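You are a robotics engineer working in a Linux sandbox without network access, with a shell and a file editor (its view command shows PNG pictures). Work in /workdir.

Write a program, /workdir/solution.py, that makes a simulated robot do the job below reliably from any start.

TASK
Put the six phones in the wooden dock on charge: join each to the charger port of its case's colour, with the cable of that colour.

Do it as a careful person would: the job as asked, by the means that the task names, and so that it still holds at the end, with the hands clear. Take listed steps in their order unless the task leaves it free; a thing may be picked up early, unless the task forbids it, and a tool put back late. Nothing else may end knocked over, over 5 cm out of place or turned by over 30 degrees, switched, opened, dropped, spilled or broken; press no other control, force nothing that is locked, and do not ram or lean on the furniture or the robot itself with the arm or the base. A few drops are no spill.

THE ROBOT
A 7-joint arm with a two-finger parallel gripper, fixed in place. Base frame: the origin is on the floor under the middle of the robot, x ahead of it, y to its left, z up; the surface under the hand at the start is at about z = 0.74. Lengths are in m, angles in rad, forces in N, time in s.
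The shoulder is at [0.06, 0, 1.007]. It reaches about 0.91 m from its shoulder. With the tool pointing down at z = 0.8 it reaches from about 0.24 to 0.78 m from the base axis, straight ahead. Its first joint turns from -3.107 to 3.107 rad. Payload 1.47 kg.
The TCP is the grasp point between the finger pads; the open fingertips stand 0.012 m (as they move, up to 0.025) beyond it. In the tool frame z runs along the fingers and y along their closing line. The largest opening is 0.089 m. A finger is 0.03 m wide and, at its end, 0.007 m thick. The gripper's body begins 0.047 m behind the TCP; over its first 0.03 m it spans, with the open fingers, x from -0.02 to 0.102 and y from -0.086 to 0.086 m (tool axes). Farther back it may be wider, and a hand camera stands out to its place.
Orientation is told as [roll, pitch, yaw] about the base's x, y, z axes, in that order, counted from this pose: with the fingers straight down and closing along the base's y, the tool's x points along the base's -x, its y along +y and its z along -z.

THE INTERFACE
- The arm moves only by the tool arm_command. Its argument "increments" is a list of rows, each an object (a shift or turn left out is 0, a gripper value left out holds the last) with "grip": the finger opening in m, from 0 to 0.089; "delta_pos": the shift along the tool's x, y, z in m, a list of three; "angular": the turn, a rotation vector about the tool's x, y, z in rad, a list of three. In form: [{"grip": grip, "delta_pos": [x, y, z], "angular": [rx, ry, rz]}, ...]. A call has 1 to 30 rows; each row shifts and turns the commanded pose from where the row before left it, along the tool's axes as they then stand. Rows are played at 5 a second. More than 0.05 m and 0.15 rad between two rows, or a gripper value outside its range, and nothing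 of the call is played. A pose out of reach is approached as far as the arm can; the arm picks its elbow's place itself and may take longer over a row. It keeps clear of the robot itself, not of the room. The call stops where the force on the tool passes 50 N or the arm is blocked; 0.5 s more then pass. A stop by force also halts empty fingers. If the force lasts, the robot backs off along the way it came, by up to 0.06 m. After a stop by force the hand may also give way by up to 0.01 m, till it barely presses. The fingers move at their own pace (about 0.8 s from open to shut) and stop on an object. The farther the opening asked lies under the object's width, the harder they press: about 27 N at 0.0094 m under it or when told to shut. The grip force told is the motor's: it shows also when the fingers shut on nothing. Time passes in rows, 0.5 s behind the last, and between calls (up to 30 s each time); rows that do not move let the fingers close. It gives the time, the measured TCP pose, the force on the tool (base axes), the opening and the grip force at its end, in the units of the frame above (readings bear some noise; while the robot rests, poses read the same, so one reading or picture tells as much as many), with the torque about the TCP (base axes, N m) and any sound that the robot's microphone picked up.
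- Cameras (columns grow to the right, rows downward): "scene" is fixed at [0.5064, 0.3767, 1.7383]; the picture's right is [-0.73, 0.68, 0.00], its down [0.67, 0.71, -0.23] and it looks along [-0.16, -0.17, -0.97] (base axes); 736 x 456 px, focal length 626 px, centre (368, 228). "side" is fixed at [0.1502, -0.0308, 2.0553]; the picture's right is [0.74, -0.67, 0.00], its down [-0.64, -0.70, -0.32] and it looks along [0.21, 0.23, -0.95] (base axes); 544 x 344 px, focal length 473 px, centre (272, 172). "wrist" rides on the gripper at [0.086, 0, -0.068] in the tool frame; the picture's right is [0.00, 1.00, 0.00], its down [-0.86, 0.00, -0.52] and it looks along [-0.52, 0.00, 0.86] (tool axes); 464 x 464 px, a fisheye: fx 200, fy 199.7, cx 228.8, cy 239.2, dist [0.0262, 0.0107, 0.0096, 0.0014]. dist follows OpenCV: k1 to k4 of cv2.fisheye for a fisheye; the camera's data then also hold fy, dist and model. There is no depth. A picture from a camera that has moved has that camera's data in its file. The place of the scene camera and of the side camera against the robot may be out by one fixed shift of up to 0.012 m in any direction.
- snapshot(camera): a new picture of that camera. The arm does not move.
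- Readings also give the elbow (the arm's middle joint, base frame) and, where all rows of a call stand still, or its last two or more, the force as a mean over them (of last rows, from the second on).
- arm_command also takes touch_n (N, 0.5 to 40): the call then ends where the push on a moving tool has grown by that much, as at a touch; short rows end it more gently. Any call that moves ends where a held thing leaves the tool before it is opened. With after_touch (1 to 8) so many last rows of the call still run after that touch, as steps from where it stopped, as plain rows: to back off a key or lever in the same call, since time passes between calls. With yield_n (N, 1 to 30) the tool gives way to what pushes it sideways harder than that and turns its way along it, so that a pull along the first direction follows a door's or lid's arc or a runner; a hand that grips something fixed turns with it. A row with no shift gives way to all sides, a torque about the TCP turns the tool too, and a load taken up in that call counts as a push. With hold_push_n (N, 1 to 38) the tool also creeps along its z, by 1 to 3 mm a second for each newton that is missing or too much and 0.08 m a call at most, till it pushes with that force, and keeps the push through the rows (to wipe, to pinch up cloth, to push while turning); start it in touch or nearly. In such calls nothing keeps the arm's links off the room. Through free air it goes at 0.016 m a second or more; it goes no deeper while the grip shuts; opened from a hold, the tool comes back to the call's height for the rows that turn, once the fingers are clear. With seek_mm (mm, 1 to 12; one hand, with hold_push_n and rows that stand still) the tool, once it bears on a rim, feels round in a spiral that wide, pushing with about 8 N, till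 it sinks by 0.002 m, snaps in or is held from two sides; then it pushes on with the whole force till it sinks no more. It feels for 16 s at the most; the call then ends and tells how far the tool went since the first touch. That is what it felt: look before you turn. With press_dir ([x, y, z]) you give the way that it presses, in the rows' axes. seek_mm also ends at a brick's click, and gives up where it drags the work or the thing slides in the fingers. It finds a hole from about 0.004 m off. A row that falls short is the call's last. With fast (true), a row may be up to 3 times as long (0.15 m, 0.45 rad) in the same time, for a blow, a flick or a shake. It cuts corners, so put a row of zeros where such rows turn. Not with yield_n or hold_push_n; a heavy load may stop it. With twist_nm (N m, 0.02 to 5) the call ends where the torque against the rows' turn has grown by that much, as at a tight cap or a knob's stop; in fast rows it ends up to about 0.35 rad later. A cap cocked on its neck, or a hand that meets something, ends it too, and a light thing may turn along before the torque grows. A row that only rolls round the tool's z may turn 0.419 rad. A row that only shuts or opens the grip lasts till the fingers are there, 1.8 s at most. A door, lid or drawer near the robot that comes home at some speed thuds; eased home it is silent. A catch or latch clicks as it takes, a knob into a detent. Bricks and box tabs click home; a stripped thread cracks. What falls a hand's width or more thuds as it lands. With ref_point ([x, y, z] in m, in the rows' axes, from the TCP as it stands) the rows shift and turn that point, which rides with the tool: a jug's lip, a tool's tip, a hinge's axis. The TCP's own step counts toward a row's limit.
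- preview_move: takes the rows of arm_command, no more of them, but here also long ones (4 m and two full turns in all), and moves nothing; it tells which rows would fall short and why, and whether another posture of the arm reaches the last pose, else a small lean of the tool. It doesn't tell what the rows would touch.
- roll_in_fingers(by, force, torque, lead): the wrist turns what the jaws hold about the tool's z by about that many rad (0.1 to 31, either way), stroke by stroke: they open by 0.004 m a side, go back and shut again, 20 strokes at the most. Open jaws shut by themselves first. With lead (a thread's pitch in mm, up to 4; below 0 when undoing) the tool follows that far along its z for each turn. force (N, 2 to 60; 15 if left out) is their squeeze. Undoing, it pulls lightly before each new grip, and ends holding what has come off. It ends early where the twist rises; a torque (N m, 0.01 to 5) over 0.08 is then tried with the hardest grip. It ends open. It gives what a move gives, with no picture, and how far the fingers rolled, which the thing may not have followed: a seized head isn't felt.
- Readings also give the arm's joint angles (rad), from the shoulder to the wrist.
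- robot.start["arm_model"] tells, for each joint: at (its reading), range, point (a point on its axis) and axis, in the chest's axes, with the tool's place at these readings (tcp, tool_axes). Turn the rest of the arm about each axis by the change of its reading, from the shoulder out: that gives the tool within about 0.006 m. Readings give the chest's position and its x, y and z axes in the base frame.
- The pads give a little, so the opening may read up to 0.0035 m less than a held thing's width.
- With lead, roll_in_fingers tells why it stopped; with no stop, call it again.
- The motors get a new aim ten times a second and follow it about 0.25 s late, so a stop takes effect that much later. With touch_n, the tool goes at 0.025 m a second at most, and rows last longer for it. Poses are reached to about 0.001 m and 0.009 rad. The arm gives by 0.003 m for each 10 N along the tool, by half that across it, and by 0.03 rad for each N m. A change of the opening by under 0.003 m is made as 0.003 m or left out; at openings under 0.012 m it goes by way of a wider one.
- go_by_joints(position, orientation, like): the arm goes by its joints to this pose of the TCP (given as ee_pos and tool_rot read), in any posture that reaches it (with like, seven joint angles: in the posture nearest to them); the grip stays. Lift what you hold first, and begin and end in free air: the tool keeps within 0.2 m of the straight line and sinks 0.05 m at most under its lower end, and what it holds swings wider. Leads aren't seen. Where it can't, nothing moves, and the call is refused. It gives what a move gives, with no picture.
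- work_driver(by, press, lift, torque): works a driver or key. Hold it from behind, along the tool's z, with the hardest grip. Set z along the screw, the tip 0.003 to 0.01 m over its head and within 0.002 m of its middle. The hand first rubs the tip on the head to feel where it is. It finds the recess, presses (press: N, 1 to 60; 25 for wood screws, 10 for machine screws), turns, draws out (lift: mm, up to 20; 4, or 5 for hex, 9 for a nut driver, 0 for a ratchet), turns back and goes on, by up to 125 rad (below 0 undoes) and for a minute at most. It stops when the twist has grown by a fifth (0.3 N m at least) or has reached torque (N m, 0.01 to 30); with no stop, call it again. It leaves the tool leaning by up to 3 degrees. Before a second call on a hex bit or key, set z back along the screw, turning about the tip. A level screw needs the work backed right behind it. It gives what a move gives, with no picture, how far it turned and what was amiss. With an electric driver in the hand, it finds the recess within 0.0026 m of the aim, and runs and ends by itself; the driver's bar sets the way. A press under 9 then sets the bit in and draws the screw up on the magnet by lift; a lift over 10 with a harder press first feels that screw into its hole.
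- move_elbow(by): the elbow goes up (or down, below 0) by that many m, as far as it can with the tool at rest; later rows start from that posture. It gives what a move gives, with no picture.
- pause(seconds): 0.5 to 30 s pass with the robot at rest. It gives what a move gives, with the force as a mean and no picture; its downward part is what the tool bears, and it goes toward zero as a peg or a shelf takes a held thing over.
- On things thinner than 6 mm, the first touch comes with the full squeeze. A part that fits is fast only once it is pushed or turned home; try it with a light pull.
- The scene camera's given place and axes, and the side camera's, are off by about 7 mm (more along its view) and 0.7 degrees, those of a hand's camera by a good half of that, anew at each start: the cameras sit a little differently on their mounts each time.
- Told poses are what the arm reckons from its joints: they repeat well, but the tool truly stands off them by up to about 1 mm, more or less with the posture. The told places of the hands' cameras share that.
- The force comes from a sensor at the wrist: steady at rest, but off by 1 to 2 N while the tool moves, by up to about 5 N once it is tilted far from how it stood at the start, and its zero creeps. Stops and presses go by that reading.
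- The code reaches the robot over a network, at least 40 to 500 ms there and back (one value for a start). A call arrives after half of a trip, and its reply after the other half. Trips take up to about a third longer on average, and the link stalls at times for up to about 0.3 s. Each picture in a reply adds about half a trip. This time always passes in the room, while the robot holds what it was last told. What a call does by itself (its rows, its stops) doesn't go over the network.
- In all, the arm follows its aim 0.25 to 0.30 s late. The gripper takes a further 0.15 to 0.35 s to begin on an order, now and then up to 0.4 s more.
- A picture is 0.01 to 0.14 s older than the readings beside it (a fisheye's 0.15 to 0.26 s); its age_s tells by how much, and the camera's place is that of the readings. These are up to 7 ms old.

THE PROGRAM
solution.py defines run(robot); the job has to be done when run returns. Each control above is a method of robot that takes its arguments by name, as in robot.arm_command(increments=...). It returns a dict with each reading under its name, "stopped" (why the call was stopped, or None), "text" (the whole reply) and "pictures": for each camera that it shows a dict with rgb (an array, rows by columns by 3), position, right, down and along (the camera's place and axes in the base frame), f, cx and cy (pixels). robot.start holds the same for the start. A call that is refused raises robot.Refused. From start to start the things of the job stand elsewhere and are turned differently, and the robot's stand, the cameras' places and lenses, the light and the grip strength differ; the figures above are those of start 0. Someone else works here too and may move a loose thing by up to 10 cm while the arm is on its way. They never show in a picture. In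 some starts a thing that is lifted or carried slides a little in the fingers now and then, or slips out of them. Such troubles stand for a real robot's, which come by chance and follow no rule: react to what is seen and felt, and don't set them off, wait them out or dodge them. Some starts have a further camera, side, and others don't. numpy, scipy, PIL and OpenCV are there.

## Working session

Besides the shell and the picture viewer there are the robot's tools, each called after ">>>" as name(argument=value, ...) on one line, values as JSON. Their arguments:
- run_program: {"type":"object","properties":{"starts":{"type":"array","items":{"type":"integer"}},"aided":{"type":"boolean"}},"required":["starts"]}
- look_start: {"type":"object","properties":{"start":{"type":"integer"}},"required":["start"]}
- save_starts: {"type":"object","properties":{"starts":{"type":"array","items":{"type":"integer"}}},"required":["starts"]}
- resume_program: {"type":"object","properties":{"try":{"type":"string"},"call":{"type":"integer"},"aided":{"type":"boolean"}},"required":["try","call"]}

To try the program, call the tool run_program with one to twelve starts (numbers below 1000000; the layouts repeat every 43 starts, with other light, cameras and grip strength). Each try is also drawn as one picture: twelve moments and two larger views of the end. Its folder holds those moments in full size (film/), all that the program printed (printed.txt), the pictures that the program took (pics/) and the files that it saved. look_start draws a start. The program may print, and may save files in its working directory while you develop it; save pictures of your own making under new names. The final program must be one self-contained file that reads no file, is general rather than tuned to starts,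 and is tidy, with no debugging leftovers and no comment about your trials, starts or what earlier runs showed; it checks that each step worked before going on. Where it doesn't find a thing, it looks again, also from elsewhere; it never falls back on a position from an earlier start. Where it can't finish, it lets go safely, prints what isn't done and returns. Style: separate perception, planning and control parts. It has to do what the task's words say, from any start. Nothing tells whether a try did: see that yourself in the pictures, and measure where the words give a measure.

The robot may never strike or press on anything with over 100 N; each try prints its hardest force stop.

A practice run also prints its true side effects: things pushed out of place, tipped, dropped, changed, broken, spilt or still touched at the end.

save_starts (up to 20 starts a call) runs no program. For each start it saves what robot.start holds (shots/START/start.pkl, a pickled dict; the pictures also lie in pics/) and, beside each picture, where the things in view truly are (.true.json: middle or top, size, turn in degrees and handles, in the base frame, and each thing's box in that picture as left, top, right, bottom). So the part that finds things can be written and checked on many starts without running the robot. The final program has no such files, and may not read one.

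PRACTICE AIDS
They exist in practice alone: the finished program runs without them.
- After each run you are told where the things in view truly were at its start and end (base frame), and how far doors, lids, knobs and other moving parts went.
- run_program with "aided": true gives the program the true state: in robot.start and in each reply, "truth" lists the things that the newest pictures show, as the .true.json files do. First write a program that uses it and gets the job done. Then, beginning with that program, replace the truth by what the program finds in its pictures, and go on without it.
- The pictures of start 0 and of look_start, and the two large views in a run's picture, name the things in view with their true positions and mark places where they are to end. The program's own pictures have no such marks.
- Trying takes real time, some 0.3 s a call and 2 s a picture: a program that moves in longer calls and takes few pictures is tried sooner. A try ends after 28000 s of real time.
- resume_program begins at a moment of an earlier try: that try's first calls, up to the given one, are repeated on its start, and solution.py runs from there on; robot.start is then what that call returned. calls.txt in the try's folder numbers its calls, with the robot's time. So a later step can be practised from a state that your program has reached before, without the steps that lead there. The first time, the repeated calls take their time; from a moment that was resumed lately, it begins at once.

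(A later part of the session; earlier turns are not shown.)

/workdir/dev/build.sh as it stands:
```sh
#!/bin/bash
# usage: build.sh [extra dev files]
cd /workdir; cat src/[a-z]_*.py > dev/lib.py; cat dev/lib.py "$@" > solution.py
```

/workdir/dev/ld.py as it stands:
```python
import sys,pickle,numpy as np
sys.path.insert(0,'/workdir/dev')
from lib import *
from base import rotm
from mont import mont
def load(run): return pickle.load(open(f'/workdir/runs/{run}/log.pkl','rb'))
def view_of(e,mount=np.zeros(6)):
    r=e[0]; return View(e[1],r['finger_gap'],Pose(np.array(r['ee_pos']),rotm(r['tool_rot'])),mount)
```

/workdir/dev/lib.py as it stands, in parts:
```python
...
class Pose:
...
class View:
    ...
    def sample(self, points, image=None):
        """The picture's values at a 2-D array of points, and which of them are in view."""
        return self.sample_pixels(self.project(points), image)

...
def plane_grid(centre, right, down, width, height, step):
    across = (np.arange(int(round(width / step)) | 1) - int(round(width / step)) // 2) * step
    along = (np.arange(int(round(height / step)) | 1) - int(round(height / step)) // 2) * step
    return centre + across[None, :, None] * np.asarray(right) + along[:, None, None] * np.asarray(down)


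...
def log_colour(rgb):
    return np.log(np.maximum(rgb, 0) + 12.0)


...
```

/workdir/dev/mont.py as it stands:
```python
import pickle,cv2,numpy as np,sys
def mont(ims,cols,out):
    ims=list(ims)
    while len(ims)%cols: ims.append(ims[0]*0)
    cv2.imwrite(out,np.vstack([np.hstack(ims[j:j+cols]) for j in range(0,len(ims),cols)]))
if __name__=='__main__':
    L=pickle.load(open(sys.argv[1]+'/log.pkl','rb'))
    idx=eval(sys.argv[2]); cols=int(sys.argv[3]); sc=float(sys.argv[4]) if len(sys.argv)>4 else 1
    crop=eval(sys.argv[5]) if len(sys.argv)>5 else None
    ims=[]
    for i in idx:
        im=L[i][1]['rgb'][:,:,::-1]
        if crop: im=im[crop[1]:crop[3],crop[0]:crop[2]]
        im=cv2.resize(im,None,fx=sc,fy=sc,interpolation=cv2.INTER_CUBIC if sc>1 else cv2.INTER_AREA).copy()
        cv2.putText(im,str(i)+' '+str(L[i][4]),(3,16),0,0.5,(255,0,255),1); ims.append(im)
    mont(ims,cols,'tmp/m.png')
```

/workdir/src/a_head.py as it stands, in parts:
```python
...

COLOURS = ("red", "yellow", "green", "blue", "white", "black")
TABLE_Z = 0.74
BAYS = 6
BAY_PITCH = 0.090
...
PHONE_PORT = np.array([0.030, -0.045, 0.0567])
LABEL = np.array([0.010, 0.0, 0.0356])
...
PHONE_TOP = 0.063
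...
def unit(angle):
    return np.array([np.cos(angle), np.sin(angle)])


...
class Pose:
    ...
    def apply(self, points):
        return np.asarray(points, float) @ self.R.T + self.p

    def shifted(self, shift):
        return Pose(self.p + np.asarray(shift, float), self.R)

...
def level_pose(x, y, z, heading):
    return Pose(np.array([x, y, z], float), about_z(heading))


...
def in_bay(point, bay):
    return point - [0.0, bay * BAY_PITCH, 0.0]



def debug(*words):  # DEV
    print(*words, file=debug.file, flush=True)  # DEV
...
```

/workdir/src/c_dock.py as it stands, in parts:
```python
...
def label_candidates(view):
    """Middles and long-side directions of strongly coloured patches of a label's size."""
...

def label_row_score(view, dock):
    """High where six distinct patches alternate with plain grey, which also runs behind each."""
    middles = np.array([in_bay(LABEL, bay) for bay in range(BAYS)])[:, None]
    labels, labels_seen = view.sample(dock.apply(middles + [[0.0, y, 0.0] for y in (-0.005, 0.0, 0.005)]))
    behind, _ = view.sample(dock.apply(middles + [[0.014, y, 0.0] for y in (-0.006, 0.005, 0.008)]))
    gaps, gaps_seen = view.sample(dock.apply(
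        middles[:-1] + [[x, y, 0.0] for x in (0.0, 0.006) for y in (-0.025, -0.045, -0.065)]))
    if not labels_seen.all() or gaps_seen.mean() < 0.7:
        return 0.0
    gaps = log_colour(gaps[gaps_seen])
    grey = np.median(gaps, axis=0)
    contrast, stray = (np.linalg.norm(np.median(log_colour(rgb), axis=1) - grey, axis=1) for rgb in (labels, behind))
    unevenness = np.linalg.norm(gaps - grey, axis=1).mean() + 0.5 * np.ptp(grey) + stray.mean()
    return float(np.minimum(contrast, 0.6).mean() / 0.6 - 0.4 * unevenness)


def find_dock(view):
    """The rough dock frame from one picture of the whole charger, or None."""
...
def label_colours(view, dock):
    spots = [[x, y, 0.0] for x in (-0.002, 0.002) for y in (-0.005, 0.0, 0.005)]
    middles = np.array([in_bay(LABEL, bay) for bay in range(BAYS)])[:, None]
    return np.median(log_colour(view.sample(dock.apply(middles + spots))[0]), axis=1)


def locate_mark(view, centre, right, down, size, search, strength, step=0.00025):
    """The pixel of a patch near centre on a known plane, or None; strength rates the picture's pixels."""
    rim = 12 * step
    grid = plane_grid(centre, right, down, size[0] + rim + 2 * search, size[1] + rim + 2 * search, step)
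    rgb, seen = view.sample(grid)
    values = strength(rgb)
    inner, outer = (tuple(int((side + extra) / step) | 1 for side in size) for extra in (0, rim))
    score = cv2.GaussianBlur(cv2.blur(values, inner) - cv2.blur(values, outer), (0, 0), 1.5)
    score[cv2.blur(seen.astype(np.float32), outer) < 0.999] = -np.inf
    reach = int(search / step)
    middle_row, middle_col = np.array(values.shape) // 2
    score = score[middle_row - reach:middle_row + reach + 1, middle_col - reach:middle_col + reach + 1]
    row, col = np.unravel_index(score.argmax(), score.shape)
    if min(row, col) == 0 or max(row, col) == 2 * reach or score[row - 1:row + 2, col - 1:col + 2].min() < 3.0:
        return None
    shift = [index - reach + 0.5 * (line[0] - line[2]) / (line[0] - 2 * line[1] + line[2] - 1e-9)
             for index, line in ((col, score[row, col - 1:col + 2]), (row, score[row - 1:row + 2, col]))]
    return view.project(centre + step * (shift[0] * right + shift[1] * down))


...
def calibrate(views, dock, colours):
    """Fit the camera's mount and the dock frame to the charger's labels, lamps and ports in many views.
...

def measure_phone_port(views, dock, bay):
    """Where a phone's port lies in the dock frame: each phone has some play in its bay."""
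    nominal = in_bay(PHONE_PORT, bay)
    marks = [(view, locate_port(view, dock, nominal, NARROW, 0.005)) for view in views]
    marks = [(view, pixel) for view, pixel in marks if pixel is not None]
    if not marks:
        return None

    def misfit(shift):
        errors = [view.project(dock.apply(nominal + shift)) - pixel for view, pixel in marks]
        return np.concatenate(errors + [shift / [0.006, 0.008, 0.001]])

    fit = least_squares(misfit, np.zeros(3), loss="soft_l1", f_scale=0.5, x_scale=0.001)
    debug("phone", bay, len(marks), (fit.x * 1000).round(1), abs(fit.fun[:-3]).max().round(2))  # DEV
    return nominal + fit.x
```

View /workdir/tmp/m.png

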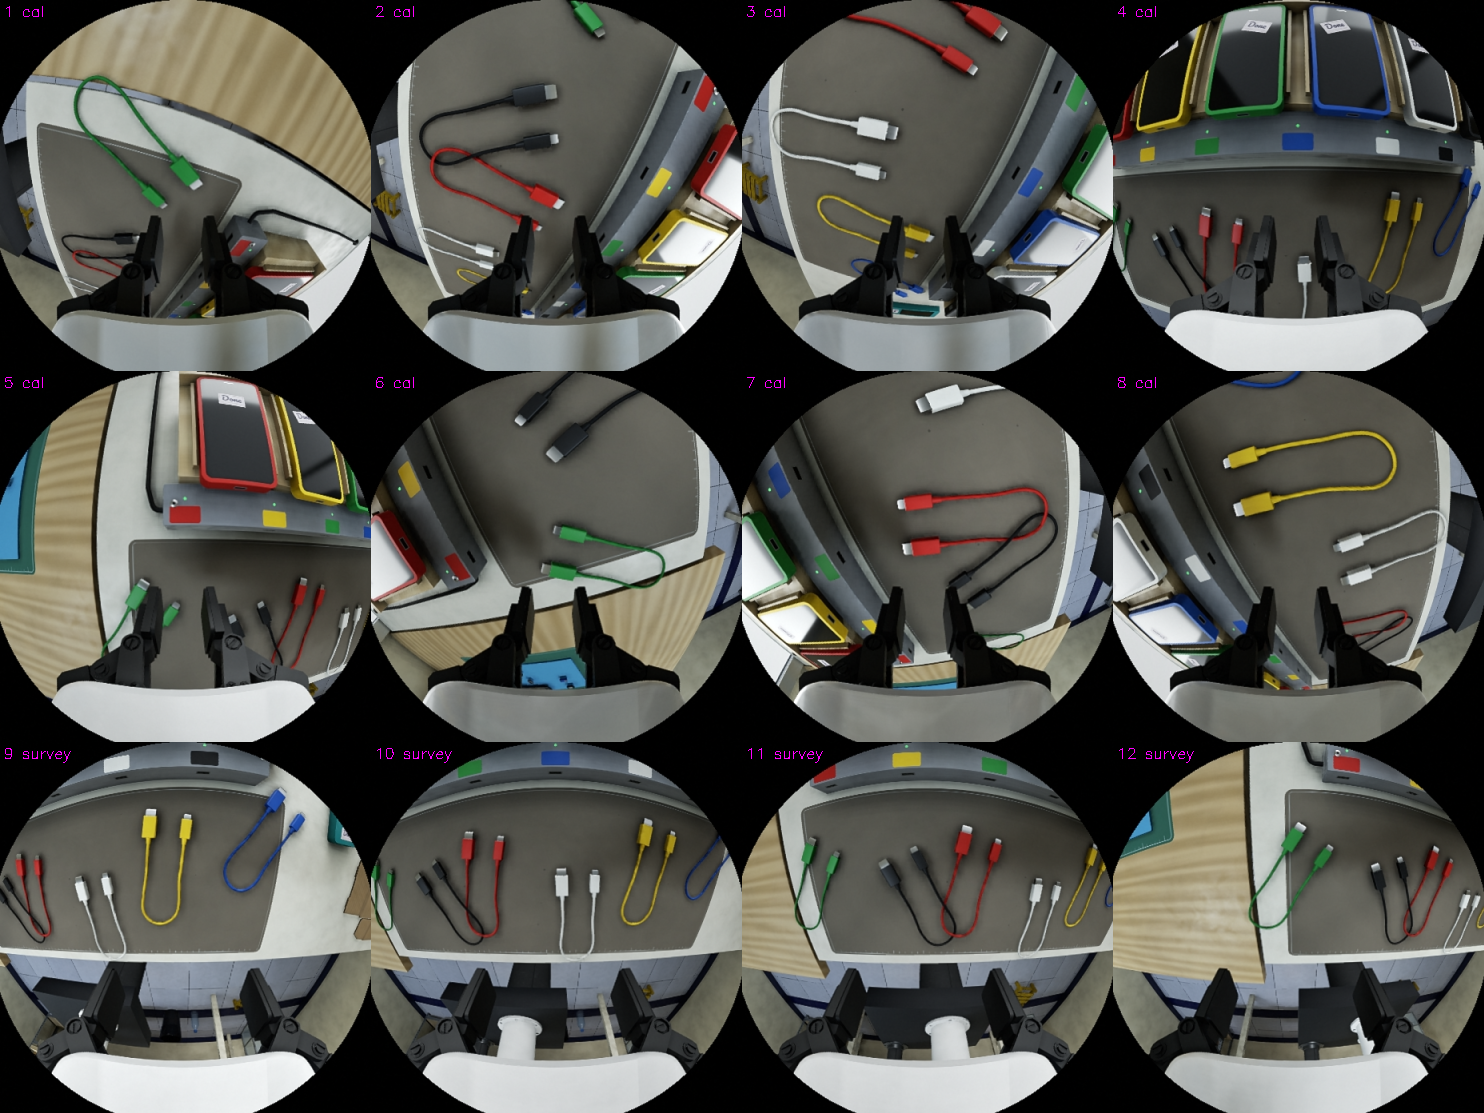

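```bash
cd /workdir/dev; python3 - <<'EOF'
from ld import *
np.set_printoptions(linewidth=200,precision=2,suppress=True)
for run in ['011_start0','011_start2']+[f'012_start{s}' for s in range(3,11)]:
    L=load(run); v=view_of(L[0]); d=find_dock(v)
    if run=='012_start9': d=d.shifted(d.R@[0,-0.09,0])
    middles = np.array([in_bay(LABEL, bay) for bay in range(BAYS)])[:, None]
    gaps,_=v.sample(d.apply(middles[:-1] + [[x, y, 0.0] for x in (0.0, 0.006) for y in (-0.025, -0.045, -0.065)]))
    g=np.median(log_colour(gaps).reshape(-1,3),axis=0)
    print(run,np.exp(g).round(),(label_colours(v,d)-g).ravel())
EOF
```

```text
011_start0 [71. 72. 75.] [ 0.52 -0.93 -1.08  0.87  0.66 -0.89 -0.61  0.29 -0.44 -0.78 -0.23  0.44  0.87  0.86  0.82 -1.13 -1.11 -1.1 ]
011_start2 [123. 130. 141.] [ 0.41 -0.86 -0.98  0.66  0.5  -0.85 -0.65  0.21 -0.53 -0.82 -0.28  0.32  0.66  0.62  0.54 -0.8  -0.83 -0.84]
012_start3 [110. 112. 115.] [ 0.41 -0.97 -1.13  0.67  0.51 -0.91 -0.61  0.21 -0.45 -0.71 -0.23  0.39  0.72  0.7   0.67 -0.71 -0.69 -0.64]
012_start4 [67. 71. 78.] [ 0.47 -1.05 -1.22  0.91  0.67 -0.86 -0.25  0.41 -0.28 -0.38 -0.06  0.49  0.96  0.92  0.86 -0.8  -0.83 -0.91]
012_start5 [ 99. 107. 116.] [ 0.41 -0.97 -1.1   0.76  0.58 -0.78 -0.37  0.35 -0.25 -0.39 -0.03  0.5   0.85  0.82  0.76 -0.4  -0.39 -0.37]
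012_start6 [77. 77. 84.] [ 0.44 -0.98 -1.1   0.84  0.63 -0.8  -0.57  0.27 -0.46 -0.64 -0.15  0.46  0.93  0.9   0.83 -0.41 -0.42 -0.43]
012_start7 [ 90. 102. 112.] [ 0.49 -0.84 -0.96  0.8   0.62 -0.66 -0.63  0.25 -0.49 -0.88 -0.3   0.35  0.79  0.72  0.64 -1.24 -1.19 -1.19]
012_start8 [ 87.  90. 101.] [ 0.44 -1.01 -1.17  0.77  0.56 -0.97 -0.64  0.23 -0.53 -0.73 -0.2   0.45  0.89  0.86  0.77 -0.77 -0.76 -0.74]
012_start9 [68. 75. 80.] [ 0.6  -0.85 -1.03  0.93  0.72 -0.79 -0.64  0.31 -0.5  -1.1  -0.42  0.28  0.66  0.62  0.53 -1.38 -1.41 -1.49]
012_start10 [80. 85. 93.] [ 0.54 -0.93 -1.1   0.9   0.7  -0.69 -0.34  0.37 -0.27 -0.39 -0.07  0.48  0.93  0.88  0.81 -0.62 -0.66 -0.68]
```

```bash
cd /workdir; python3 - <<'EOF'
s=open('src/c_dock.py').read()
a=s.index('def label_row_score'); b=s.index('def locate_mark')
s=s[:a]+'''def name_colours(shades):
    """Give each of six log colours, taken against the charger's grey, a different name."""
    costs = np.linalg.norm(shades[:, None] - np.array([SHADES[colour] for colour in COLOURS]), axis=2)
    rows, names = linear_sum_assignment(costs)
    return [COLOURS[name] for name in names], costs[rows, names]


def read_labels(view, dock):
    """The log colours of the six labels and of the grey between them, or None if out of view."""
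    middles = np.array([in_bay(LABEL, bay) for bay in range(BAYS)])[:, None]
    labels, labels_seen = view.sample(dock.apply(middles + [[0.0, y, 0.0] for y in (-0.005, 0.0, 0.005)]))
    gaps, gaps_seen = view.sample(dock.apply(
        middles[:-1] + [[x, y, 0.0] for x in (0.0, 0.006) for y in (-0.025, -0.045, -0.065)]))
    if not labels_seen.all() or gaps_seen.mean() < 0.7:
        return None
    return np.median(log_colour(labels), axis=1), np.median(log_colour(gaps[gaps_seen]), axis=0)


def find_dock(view):
    """The rough dock frame from one picture of the whole charger, or None."""
    best, best_cost = None, 0.7
    for first, second in itertools.combinations(label_candidates(view), 2):
        span = second - first
        bays = round(np.linalg.norm(span) / BAY_PITCH)
        if not 2 <= bays < BAYS or abs(np.linalg.norm(span) / (bays * BAY_PITCH) - 1) > 0.07:
            continue
        heading = np.arctan2(span[1], span[0]) + np.pi / 2
        if unit(heading) @ first < 0:
            heading += np.pi
        for bay in np.arange(bays / 2, BAYS - bays / 2 - 0.5):
            dock = level_pose(*(first + second) / 2, TABLE_Z, heading)
            dock = dock.shifted(-dock.R @ (in_bay(LABEL, bay) * [1, 1, 0]))
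            reading = read_labels(view, dock)
            if reading is not None:
                costs = name_colours(reading[0] - reading[1])[1]
                if 0.5 * (costs.mean() + costs.max()) < best_cost:
                    best, best_cost = dock, 0.5 * (costs.mean() + costs.max())
    debug("dock cost", best_cost)  # DEV
    return best


'''+s[b:]
a=s.index('def measure_phone_port')
s=s[:a]+'''def case_colours(views, dock, grey):
    """The colour of the phone in each bay, from the top edge of its case."""
    edge = np.array([[x, PHONE_PORT[1] + y, PHONE_TOP - 0.001] for x in (0.0305, 0.0315) for y in (-0.02, -0.012, 0.012, 0.02)])
    shades = []
    for bay in range(BAYS):
        samples = []
        for view in views:
            points = dock.apply(in_bay(edge, bay))
            rgb, seen = view.sample(points[None])
            if np.linalg.norm(points[0] - view.camera.p) < 0.24:
                samples.extend(log_colour(rgb[seen]))
        shades.append(np.median(samples, axis=0) - grey if samples else np.zeros(3))
    debug("cases", name_colours(np.array(shades)))  # DEV
    return name_colours(np.array(shades))[0]
'''
open('src/c_dock.py','w').write(s)
s=open('src/a_head.py').read()
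s=s.replace('''COLOURS = ("red", "yellow", "green", "blue", "white", "black")
''','''SHADES = {"red": (0.47, -0.95, -1.1), "yellow": (0.8, 0.6, -0.8), "green": (-0.55, 0.3, -0.42),
          "blue": (-0.68, -0.2, 0.42), "white": (0.83, 0.8, 0.73), "black": (-0.8, -0.8, -0.8)}
COLOURS = tuple(SHADES)
''')
open('src/a_head.py','w').write(s)
EOF
bash dev/build.sh; cd dev; cat > c1.py <<'EOF'
from ld import *
import time,lib,io
np.set_printoptions(linewidth=200,precision=4,suppress=True)
for run in ['011_start0','011_start2']+[f'012_start{s}' for s in range(3,11)]:
    L=load(run); v=view_of(L[0]); d=find_dock(v); V=[view_of(e) for e in L[1:13]]; t=time.time()
    lab,g=read_labels(v,d)
    lib.debug.file=io.StringIO(); r=calibrate(V,d,lab); lib.debug.file=None
    if r:
        pickle.dump((r[0],r[1].p,r[1].heading),open(f'../runs/{run}/cal.pkl','wb'))
        case_colours(V,r[1],g)
    print(run,r and (r[0],r[1].p),round(time.time()-t,1))
EOF
python3 c1.py | cut -c1-200
```

```text
dock cost 0.35388532390725885
cases (['red', 'yellow', 'green', 'blue', 'white', 'black'], array([0.3266, 0.5168, 0.2677, 0.3954, 0.7941, 0.4623]))
011_start0 (array([-0.002 ,  0.0013,  0.0053,  0.0042,  0.0037, -0.005 ]), array([0.3606, 0.5288, 0.7396])) 0.3
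dock cost 0.23954981880211862
cases (['red', 'yellow', 'green', 'blue', 'white', 'black'], array([0.6626, 0.9652, 0.7316, 0.8336, 0.8798, 1.0541]))
011_start2 (array([0.0009, 0.0011, 0.0116, 0.0004, 0.0003, 0.0022]), array([0.3246, 0.5651, 0.7397])) 0.3
dock cost 0.16712608286262615
cases (['red', 'yellow', 'green', 'blue', 'white', 'black'], array([1.006 , 1.1719, 0.9792, 1.3805, 0.9957, 1.3416]))
012_start3 (array([ 0.0023,  0.001 ,  0.0001, -0.0065,  0.0016, -0.0007]), array([0.4319, 0.4596, 0.7408])) 0.3
dock cost 0.29745021193809534
cases (['red', 'yellow', 'green', 'blue', 'white', 'black'], array([0.4128, 0.4434, 0.1212, 1.7832, 0.0479, 0.3578]))
012_start4 (array([-0.0014,  0.0019, -0.0097, -0.0038,  0.0028,  0.0064]), array([0.4309, 0.5292, 0.74  ])) 0.4
dock cost 0.46922875051008933
cases (['red', 'yellow', 'green', 'blue', 'white', 'black'], array([0.6469, 1.1099, 1.2687, 1.3287, 0.9626, 1.3553]))
012_start5 (array([ 0.0052, -0.0029,  0.0098, -0.006 ,  0.0002,  0.0055]), array([0.4305, 0.5292, 0.7398])) 0.3
dock cost 0.4245381238024836
cases (['red', 'yellow', 'green', 'blue', 'white', 'black'], array([0.1108, 0.6255, 0.4087, 0.4472, 0.7863, 0.2999]))
012_start6 (array([ 0.0003,  0.0074, -0.0001, -0.0019,  0.0051, -0.0076]), array([0.3604, 0.6005, 0.7398])) 0.3
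dock cost 0.4508144796591815
cases (['red', 'yellow', 'green', 'blue', 'white', 'black'], array([0.2265, 0.5345, 0.2435, 0.5275, 0.6411, 0.5204]))
012_start7 (array([ 0.0032, -0.0004, -0.0014,  0.0045,  0.0027,  0.0076]), array([0.529 , 0.1697, 0.7398])) 0.3
dock cost 0.1792729092115548
cases (['red', 'yellow', 'green', 'blue', 'white', 'black'], array([0.1243, 0.5248, 0.2934, 0.5816, 0.3409, 0.8107]))
012_start8 (array([ 0.0006, -0.0035,  0.0028, -0.005 , -0.0052, -0.0002]), array([0.3965, 0.4949, 0.7401])) 0.3
dock cost 0.6932659090383583
cases (['red', 'yellow', 'black', 'blue', 'white', 'green'], array([0.1851, 0.5374, 0.9091, 0.6428, 0.4489, 0.7543]))
012_start9 (array([-0.0003, -0.0017,  0.0046,  0.0065,  0.0076, -0.0005]), array([0.579 , 0.1707, 0.7397])) 0.3
dock cost 0.2599727351230942
cases (['red', 'yellow', 'green', 'white', 'blue', 'black'], array([0.1031, 0.2921, 0.2272, 0.1732, 1.6609, 0.4839]))
012_start10 (array([-0.0034,  0.0009, -0.0104, -0.0014,  0.0037, -0.0074]), array([0.4658, 0.4967, 0.7413])) 0.3
```

```bash
cd /workdir; python3 - <<'EOF'
s=open('src/c_dock.py').read()
a=s.index('def case_colours')
s=s[:a]+'''def case_colours(views, dock):
    """The colour of the phone in each bay, from the end face of its case."""
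    face = PHONE_PORT + [[0.0, y, z] for y in (-0.02, -0.014, 0.014, 0.02) for z in (-0.002, 0.002)]
    shades = []
    for bay in range(BAYS):
        points, samples = dock.apply(in_bay(face, bay)), []
        for view in views:
            ray = points.mean(axis=0) - view.camera.p
            if np.linalg.norm(ray) < 0.26 and ray @ dock.R[:, 0] > 0.3 * np.linalg.norm(ray):
                rgb, seen = view.sample(points[None])
                samples.extend(log_colour(rgb[seen]))
        shades.append(np.median(samples, axis=0) if samples else np.full(3, np.nan))
    shades = np.nan_to_num(np.array(shades) - np.nanmean(shades, axis=0) + np.mean(list(SHADES.values()), axis=0))
    debug("cases", name_colours(shades))  # DEV
    return name_colours(shades)[0]
'''
s=s.replace("best, best_cost = None, 0.7","best, best_cost = None, 0.9")
open('src/c_dock.py','w').write(s)
EOF
bash dev/build.sh; cd dev; sed -i 's/case_colours(V,r\[1\],g)/case_colours(V,r[1])/' c1.py; python3 c1.py | grep cases| cut -c1-200
```

```text
cases (['red', 'yellow', 'green', 'blue', 'white', 'black'], array([0.188 , 0.1118, 0.0937, 0.1703, 0.3639, 0.1127]))
cases (['red', 'yellow', 'green', 'blue', 'white', 'black'], array([0.2925, 0.1613, 0.2062, 0.1521, 0.2786, 0.6601]))
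cases (['red', 'yellow', 'green', 'blue', 'white', 'black'], array([0.2583, 0.2136, 0.256 , 0.1961, 0.2828, 0.4024]))
cases (['red', 'yellow', 'green', 'blue', 'white', 'black'], array([0.1135, 0.2279, 0.3816, 1.0773, 0.1192, 0.4439]))
cases (['red', 'yellow', 'green', 'blue', 'white', 'black'], array([0.2038, 0.2581, 0.1456, 0.2046, 0.2037, 0.4595]))
cases (['red', 'yellow', 'green', 'blue', 'white', 'black'], array([0.1266, 0.1812, 0.2756, 0.2316, 0.5302, 0.2664]))
cases (['red', 'yellow', 'green', 'blue', 'white', 'black'], array([0.2014, 0.2365, 0.2378, 0.2326, 0.2042, 0.1785]))
cases (['red', 'yellow', 'green', 'blue', 'white', 'black'], array([0.2643, 0.2421, 0.2002, 0.1065, 0.1897, 0.3856]))
cases (['red', 'yellow', 'black', 'blue', 'white', 'green'], array([0.2088, 0.1882, 0.8921, 0.4543, 0.4264, 0.7543]))
cases (['red', 'yellow', 'green', 'white', 'blue', 'black'], array([0.2051, 0.3127, 0.5956, 0.3553, 1.5764, 0.6362]))
```

```bash
cd /workdir/dev; python3 - <<'EOF'
from ld import *
ims=[]
for s in (4,10):
    L=load(f'012_start{s}')
    for i in (2,3,4,7): ims.append(cv2.resize(L[i][1]['rgb'][:,:,::-1],None,fx=.8,fy=.8,interpolation=cv2.INTER_AREA))
mont(ims,4,'../tmp/m.png')
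EOF
```

```text
(no output)
```

View /workdir/tmp/m.png

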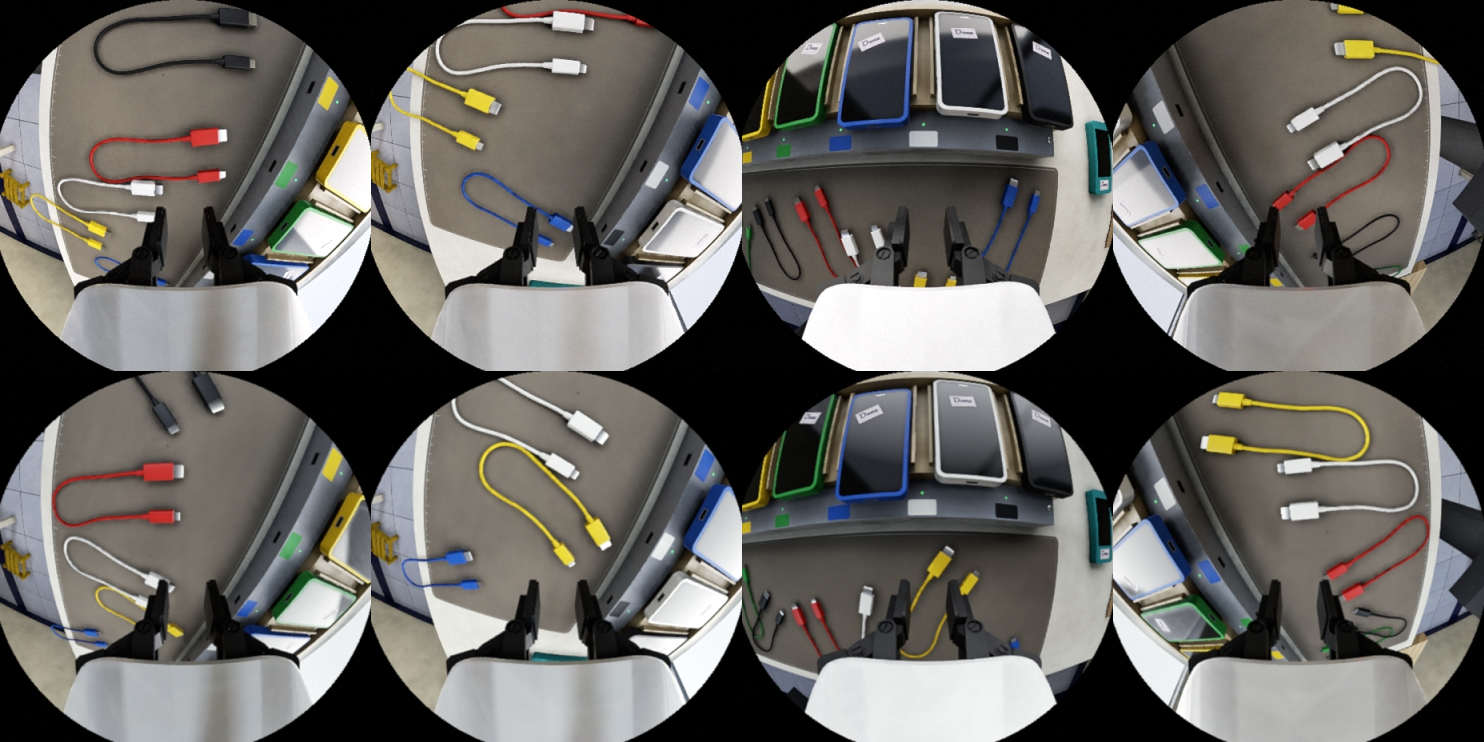

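```bash
cd /workdir/dev; python3 - <<'EOF'
from ld import *
ims=[]
for run in ['011_start0','011_start2']+[f'012_start{s}' for s in (4,6,7,10)]:
    L=load(run); mount,p,h=pickle.load(open(f'../runs/{run}/cal.pkl','rb')); dock=level_pose(*p,h)
    v=view_of(L[4],mount)
    g=plane_grid(np.array([0.07,-0.36,0.063]),[0,-1,0],[-1,0,0],0.28,0.11,0.0004)
    im,seen=v.sample(dock.apply(g)); im=np.clip(im,0,255).astype('uint8')[:,:,::-1].copy()
    for b in (3,4,5):
        for x in (0.045,0.06,0.075):
            for y in (-0.0315,0.0315):
                q=in_bay(PHONE_PORT,b); cv2.circle(im,(int(round((g[0,0,1]-q[1]-y)/0.0004)),int(round((g[0,0,0]-x)/0.0004))),1,(255,0,255),-1)
    ims.append(im)
mont(ims,2,'../tmp/m.png')
EOF
```

```text
(no output)
```

View /workdir/tmp/m.png

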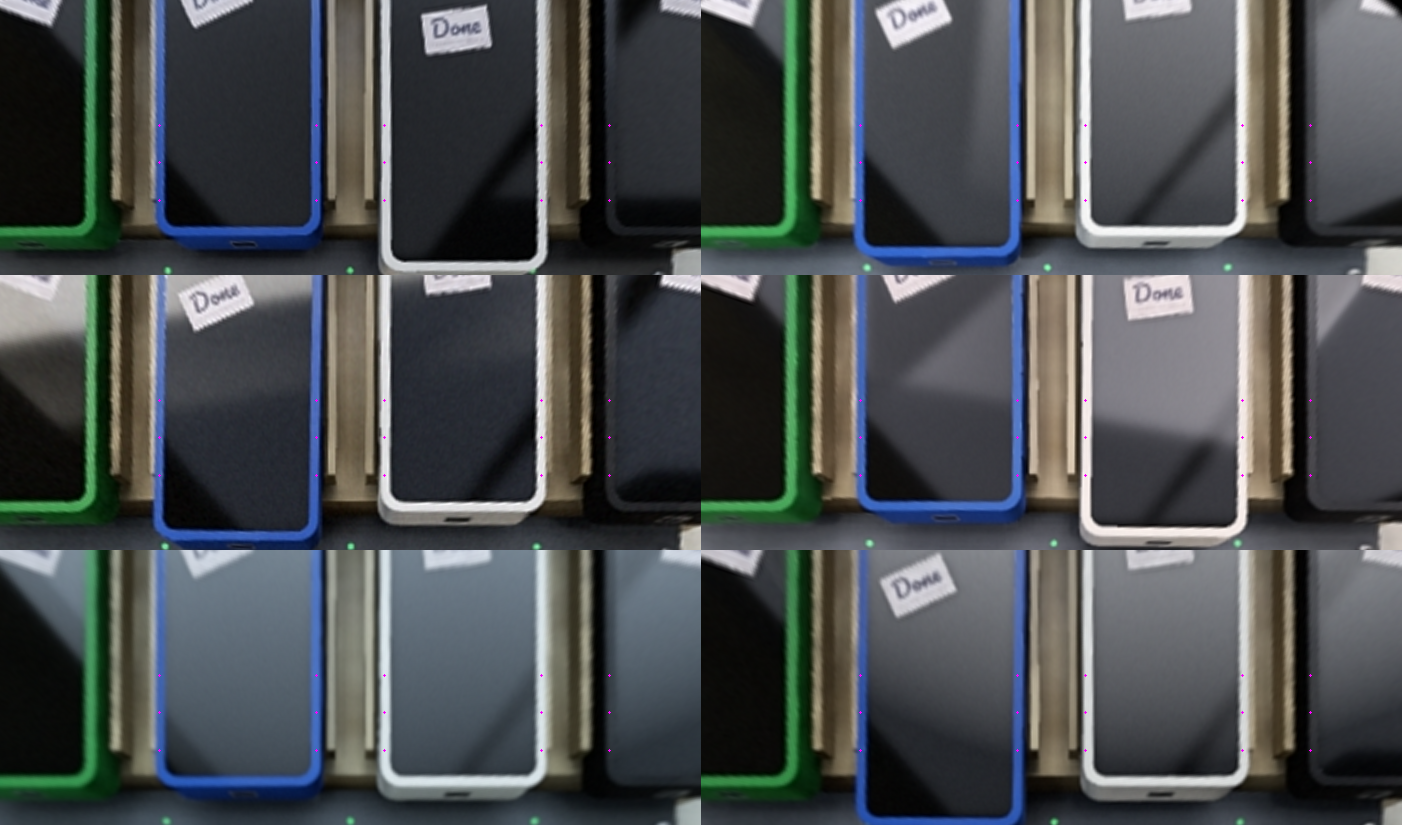

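```bash
cd /workdir/dev; cat > pin.py <<'EOF'
from ld import *
import lib,io
class Pin(View):
    def __init__(s,pic):
        s.picture=pic; s.rgb=pic['rgb'].astype(np.float32)
        axes=np.array([pic["right"],pic["down"],pic["along"]]).T
        s.told=Pose(np.array(pic['position'],float),Rotation.from_matrix(axes).as_matrix()); s.camera=s.told
        s.clear=np.ones(s.rgb.shape[:2],np.uint8)
    def project(s,P):
        l=(np.asarray(P,float)-s.camera.p)@s.camera.R; p=s.picture
        return np.stack([p['cx']+p['f']*l[...,0]/l[...,2],p['cy']+p['f']*l[...,1]/l[...,2]],-1)
EOF
python3 - <<'EOF'
from pin import *
lib.debug.file=io.StringIO()
ims=[]
for s in range(43):
    st=pickle.load(open(f'../shots/{s}/start.pkl','rb'))
    for cam in ('scene','side'):
        if cam not in st['pictures']: continue
        v=Pin(st['pictures'][cam]); d=find_dock(v)
        if d: break
    if d is None: print(s,'none'); continue
    g=plane_grid(np.array([0.03,-0.26,0.06]),[0,-1,0],[-1,0,0],0.6,0.11,0.0013)
    im,seen=v.sample(d.apply(g)); im=np.clip(im,0,255).astype('uint8')[:,:,::-1].copy(); cv2.putText(im,str(s),(2,80),0,0.5,(255,0,255),1); ims.append(im)
mont(ims,3,'../tmp/m.png')
EOF
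```

```text
(no output)
```

View /workdir/tmp/m.png

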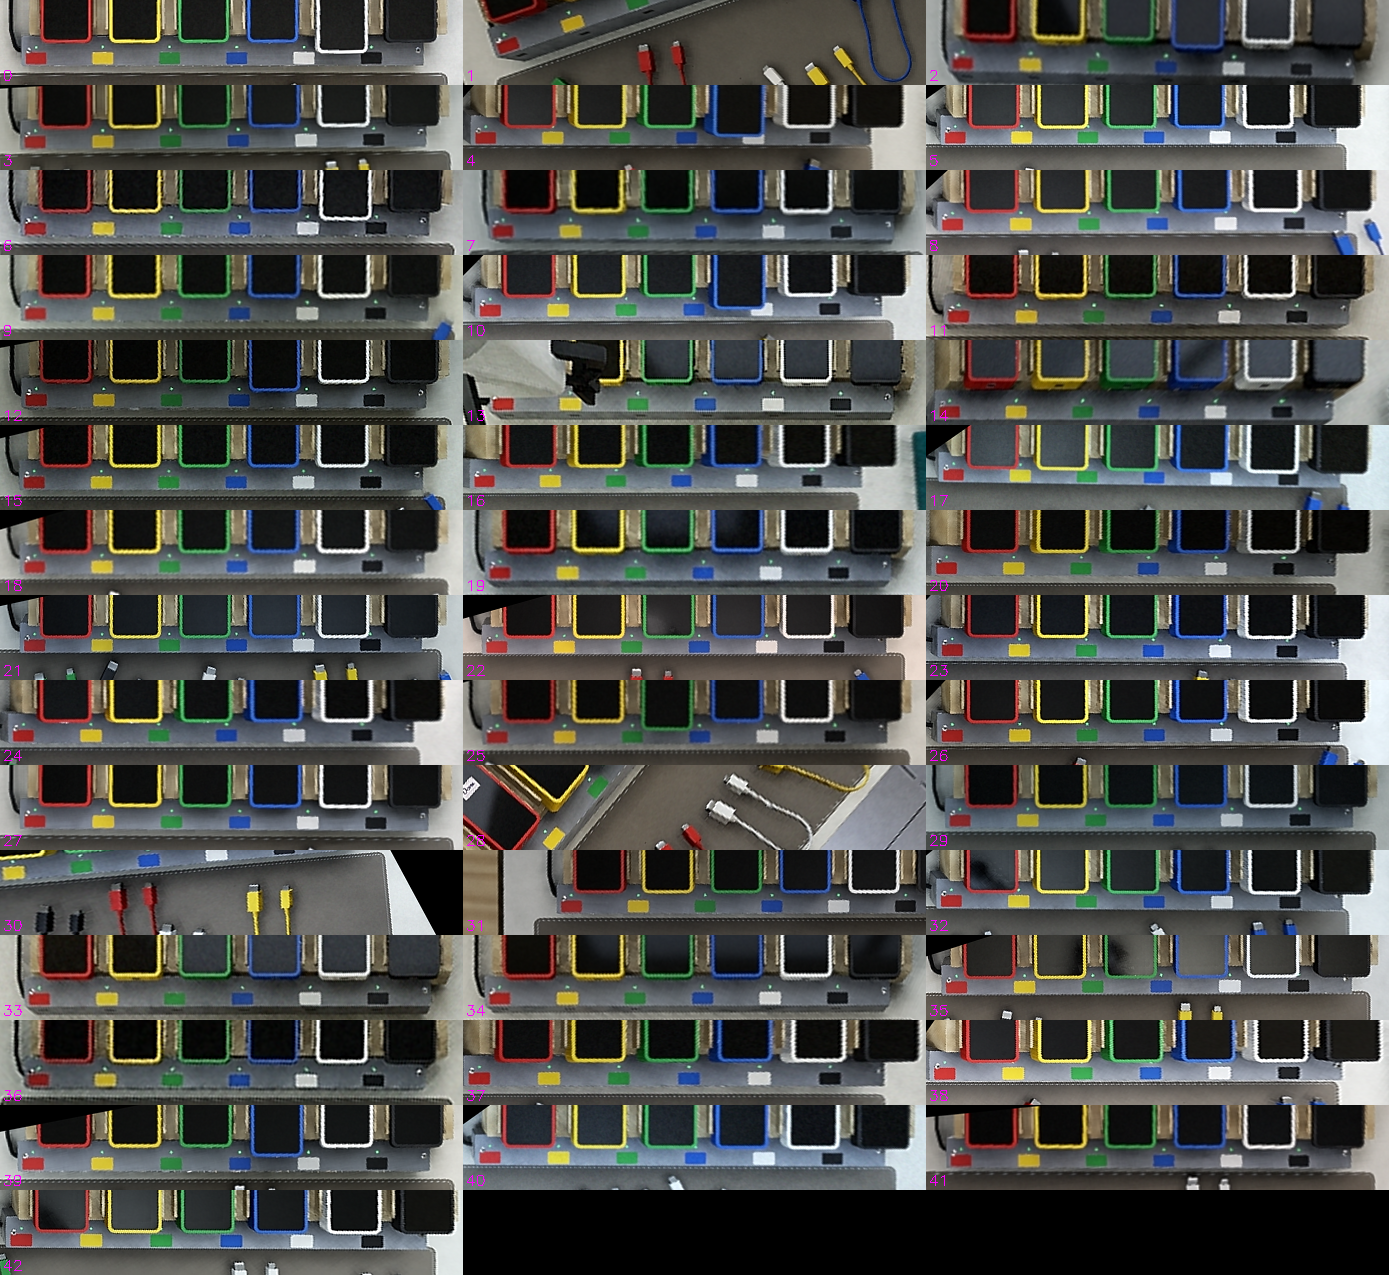

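```bash
cd /workdir; python3 - <<'EOF'
s=open('src/c_dock.py').read()
a=s.index('def case_colours')
s=s[:a]+'''def case_colours(views, dock, label_names):
    """The colour of the phone in each bay, from the rim of its case; a close call goes to the bay's label."""
    rim = np.array([[x, PHONE_PORT[1] + y, PHONE_TOP] for x in (0.042, 0.055, 0.07) for y in (-0.031, 0.031)])
    shades = []
    for bay in range(BAYS):
        points, samples = dock.apply(in_bay(rim, bay)), []
        for view in views:
            if np.linalg.norm(points.mean(axis=0) - view.camera.p) < 0.25:
                rgb, seen = view.sample(points[None])
                samples.extend(log_colour(rgb[seen]))
        shades.append(np.percentile(samples, 35, axis=0) if samples else np.full(3, np.nan))
    expected = np.array([SHADES[name] for name in label_names])
    departure = np.array(shades) - expected
    shades = expected + 0.7 * np.nan_to_num(departure - np.nanmedian(departure, axis=0))
    debug("cases", name_colours(shades))  # DEV
    return name_colours(shades)[0]
'''
s=s.replace("def find_dock(view):","def find_dock(view, tolerance):").replace("best, best_cost = None, 0.9","best, best_cost = None, tolerance")
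open('src/c_dock.py','w').write(s)
EOF
bash dev/build.sh; cd dev; sed -i 's/case_colours(V,r\[1\])/case_colours(V,r[1],COLOURS)/; s/find_dock(v)/find_dock(v,0.9)/' c1.py; python3 c1.py | grep cases| cut -c1-200
python3 - <<'EOF'
from ld import *
ims=[]
for run in ['011_start0','011_start2']+[f'012_start{s}' for s in (3,4,5,6,7,10)]:
    L=load(run); mount,p,h=pickle.load(open(f'../runs/{run}/cal.pkl','rb')); dock=level_pose(*p,h)
    g=dock.apply(plane_grid(np.array([-0.15,-0.26,0.006]),[0,-1,0],[-1,0,0],0.8,0.34,0.001))
    acc=0;W=0
    for i in range(9,13):
        v=view_of(L[i],mount); im,seen=v.sample(g); d=g-v.camera.p
        w=seen*np.exp(-(d[...,0]**2+d[...,1]**2)/0.06**2/2)+1e-30*seen; acc=acc+im*w[...,None]; W=W+w
    ims.append(np.clip(acc/(W[...,None]+1e-40),0,255).astype('uint8')[:,:,::-1])
mont(ims,2,'../tmp/m.png')
EOF
```

```text
cases (['red', 'yellow', 'green', 'blue', 'white', 'black'], array([0.4232, 0.2955, 0.1322, 0.1724, 0.1685, 0.0488]))
cases (['red', 'yellow', 'green', 'blue', 'white', 'black'], array([0.3534, 0.2772, 0.1052, 0.1884, 0.354 , 0.1621]))
cases (['red', 'yellow', 'green', 'blue', 'white', 'black'], array([0.2523, 0.263 , 0.1389, 0.2163, 0.315 , 0.2769]))
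cases (['red', 'yellow', 'green', 'blue', 'white', 'black'], array([0.5752, 0.4021, 0.272 , 0.3244, 0.279 , 0.0849]))
cases (['red', 'yellow', 'green', 'blue', 'white', 'black'], array([0.5701, 0.3649, 0.3197, 0.242 , 0.4269, 0.1217]))
cases (['red', 'yellow', 'green', 'blue', 'white', 'black'], array([0.3394, 0.3055, 0.158 , 0.2841, 0.4383, 0.2278]))
cases (['red', 'yellow', 'green', 'blue', 'white', 'black'], array([0.5053, 0.3702, 0.1166, 0.2229, 0.3647, 0.126 ]))
cases (['red', 'yellow', 'green', 'blue', 'white', 'black'], array([0.4014, 0.2248, 0.1793, 0.2065, 0.3523, 0.19  ]))
cases (['red', 'yellow', 'green', 'blue', 'white', 'black'], array([0.5563, 0.3691, 0.0812, 0.1456, 0.276 , 0.    ]))
cases (['red', 'yellow', 'green', 'blue', 'white', 'black'], array([0.5609, 0.4487, 0.1278, 0.2194, 0.3333, 0.0512]))
```

View /workdir/tmp/m.png

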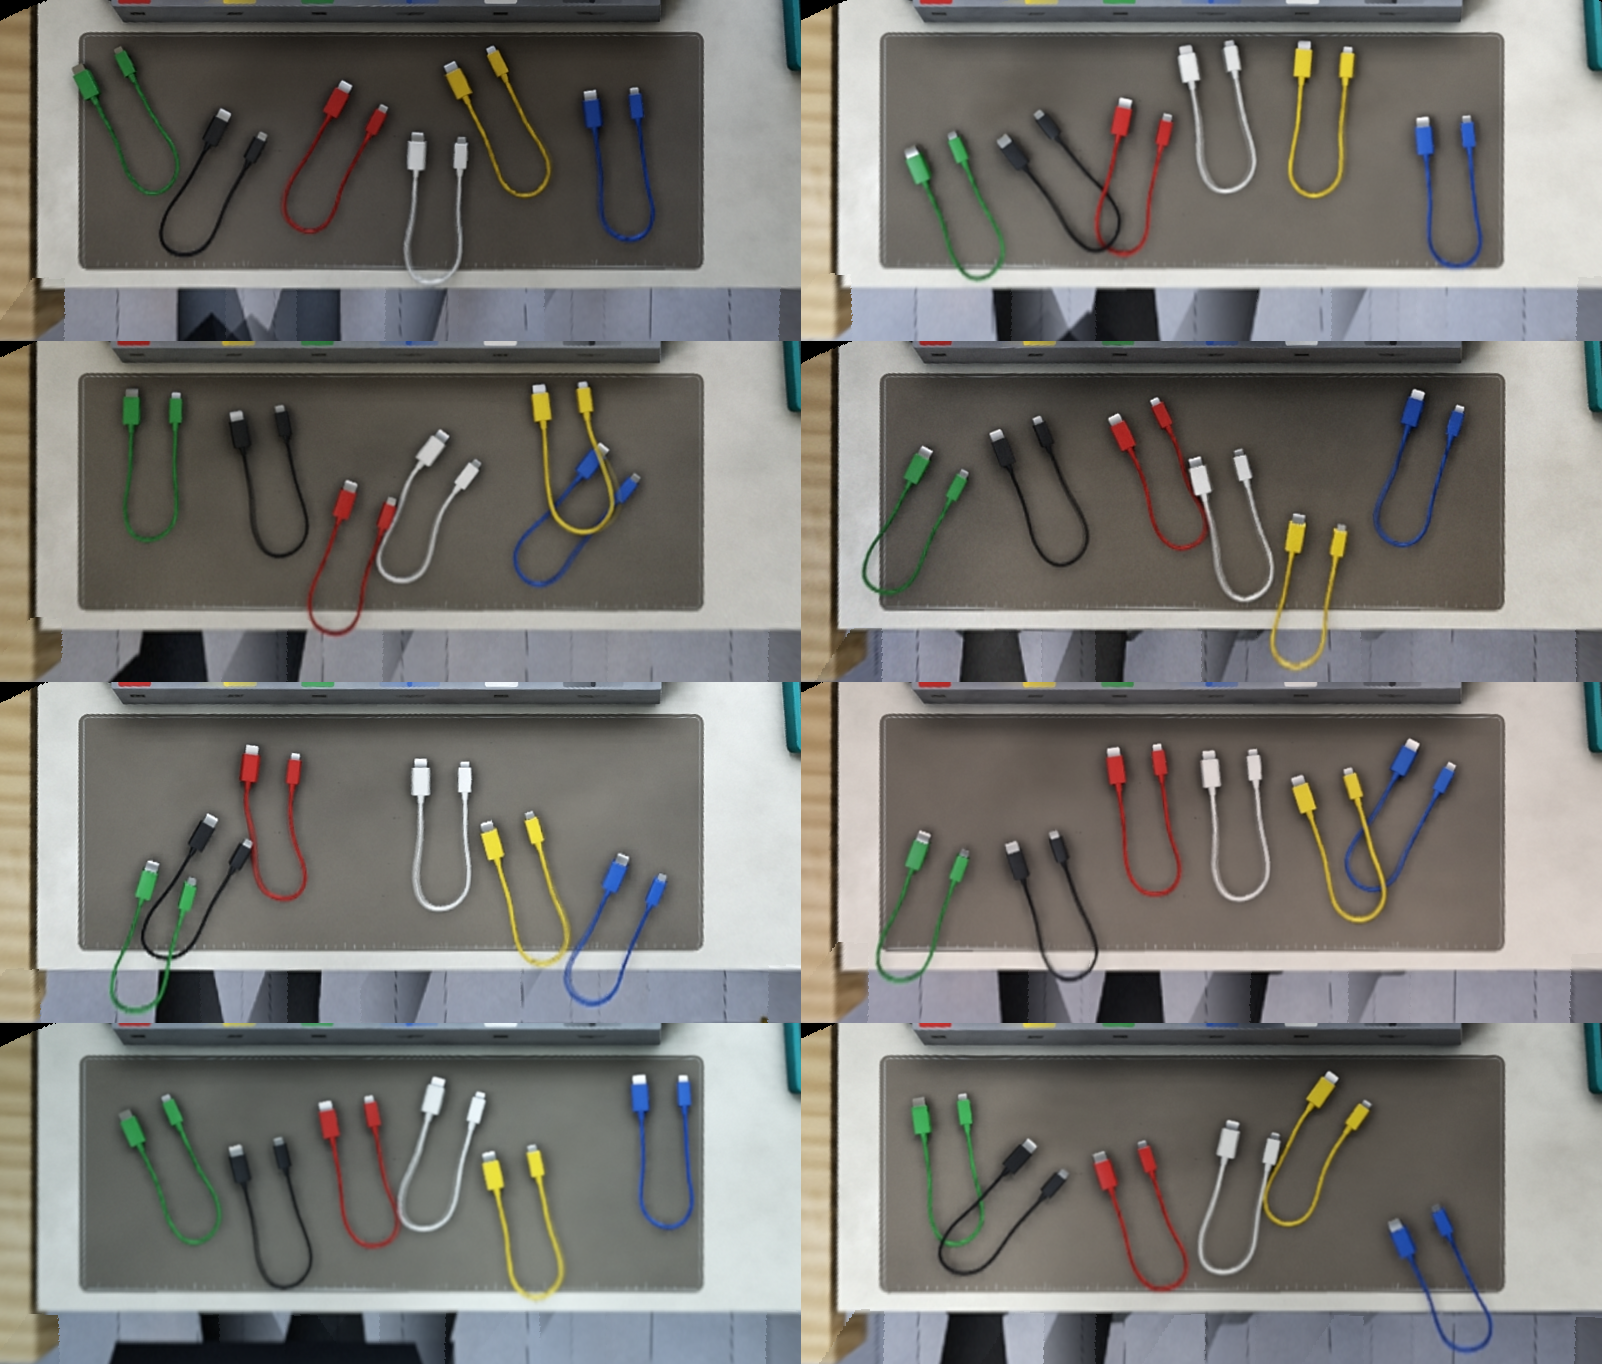

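```bash
cd /workdir/dev; python3 - <<'EOF'
from ld import *
ims=[]
for run in ['011_start0','011_start2']+[f'012_start{s}' for s in (3,4,7,8,9,10)]:
    L=load(run); mount,p,h=pickle.load(open(f'../runs/{run}/cal.pkl','rb')); dock=level_pose(*p,h)
    for tag in ('top black narrow','over black narrow'):
        e=[e for e in L if e[4]==tag][0]; t=[t for t in e[2] if t['name']=='black narrow plug'][0]
        v=view_of(e,mount); c=v.project(np.array(t['centre'])).round().astype(int)
        lg=log_colour(v.rgb); bg=log_colour(cv2.medianBlur(e[1]['rgb'],61).astype('float32')); D=lg-bg
        sl=np.s_[max(0,c[1]-45):max(0,c[1]-45)+90,c[0]-30:c[0]+30]
        g=lambda a:np.repeat(np.clip(a*255,0,255).astype('uint8')[sl][...,None],3,2)
        for im in (e[1]['rgb'][sl][...,::-1],g(0.3-D.mean(2)),g(0.3+(D[...,2]-D[...,0])*2.5)):
            ims.append(cv2.resize(im,None,fx=2,fy=2,interpolation=cv2.INTER_NEAREST))
mont(ims,12,'../tmp/m.png')
EOF
```

```text
(no output)
```

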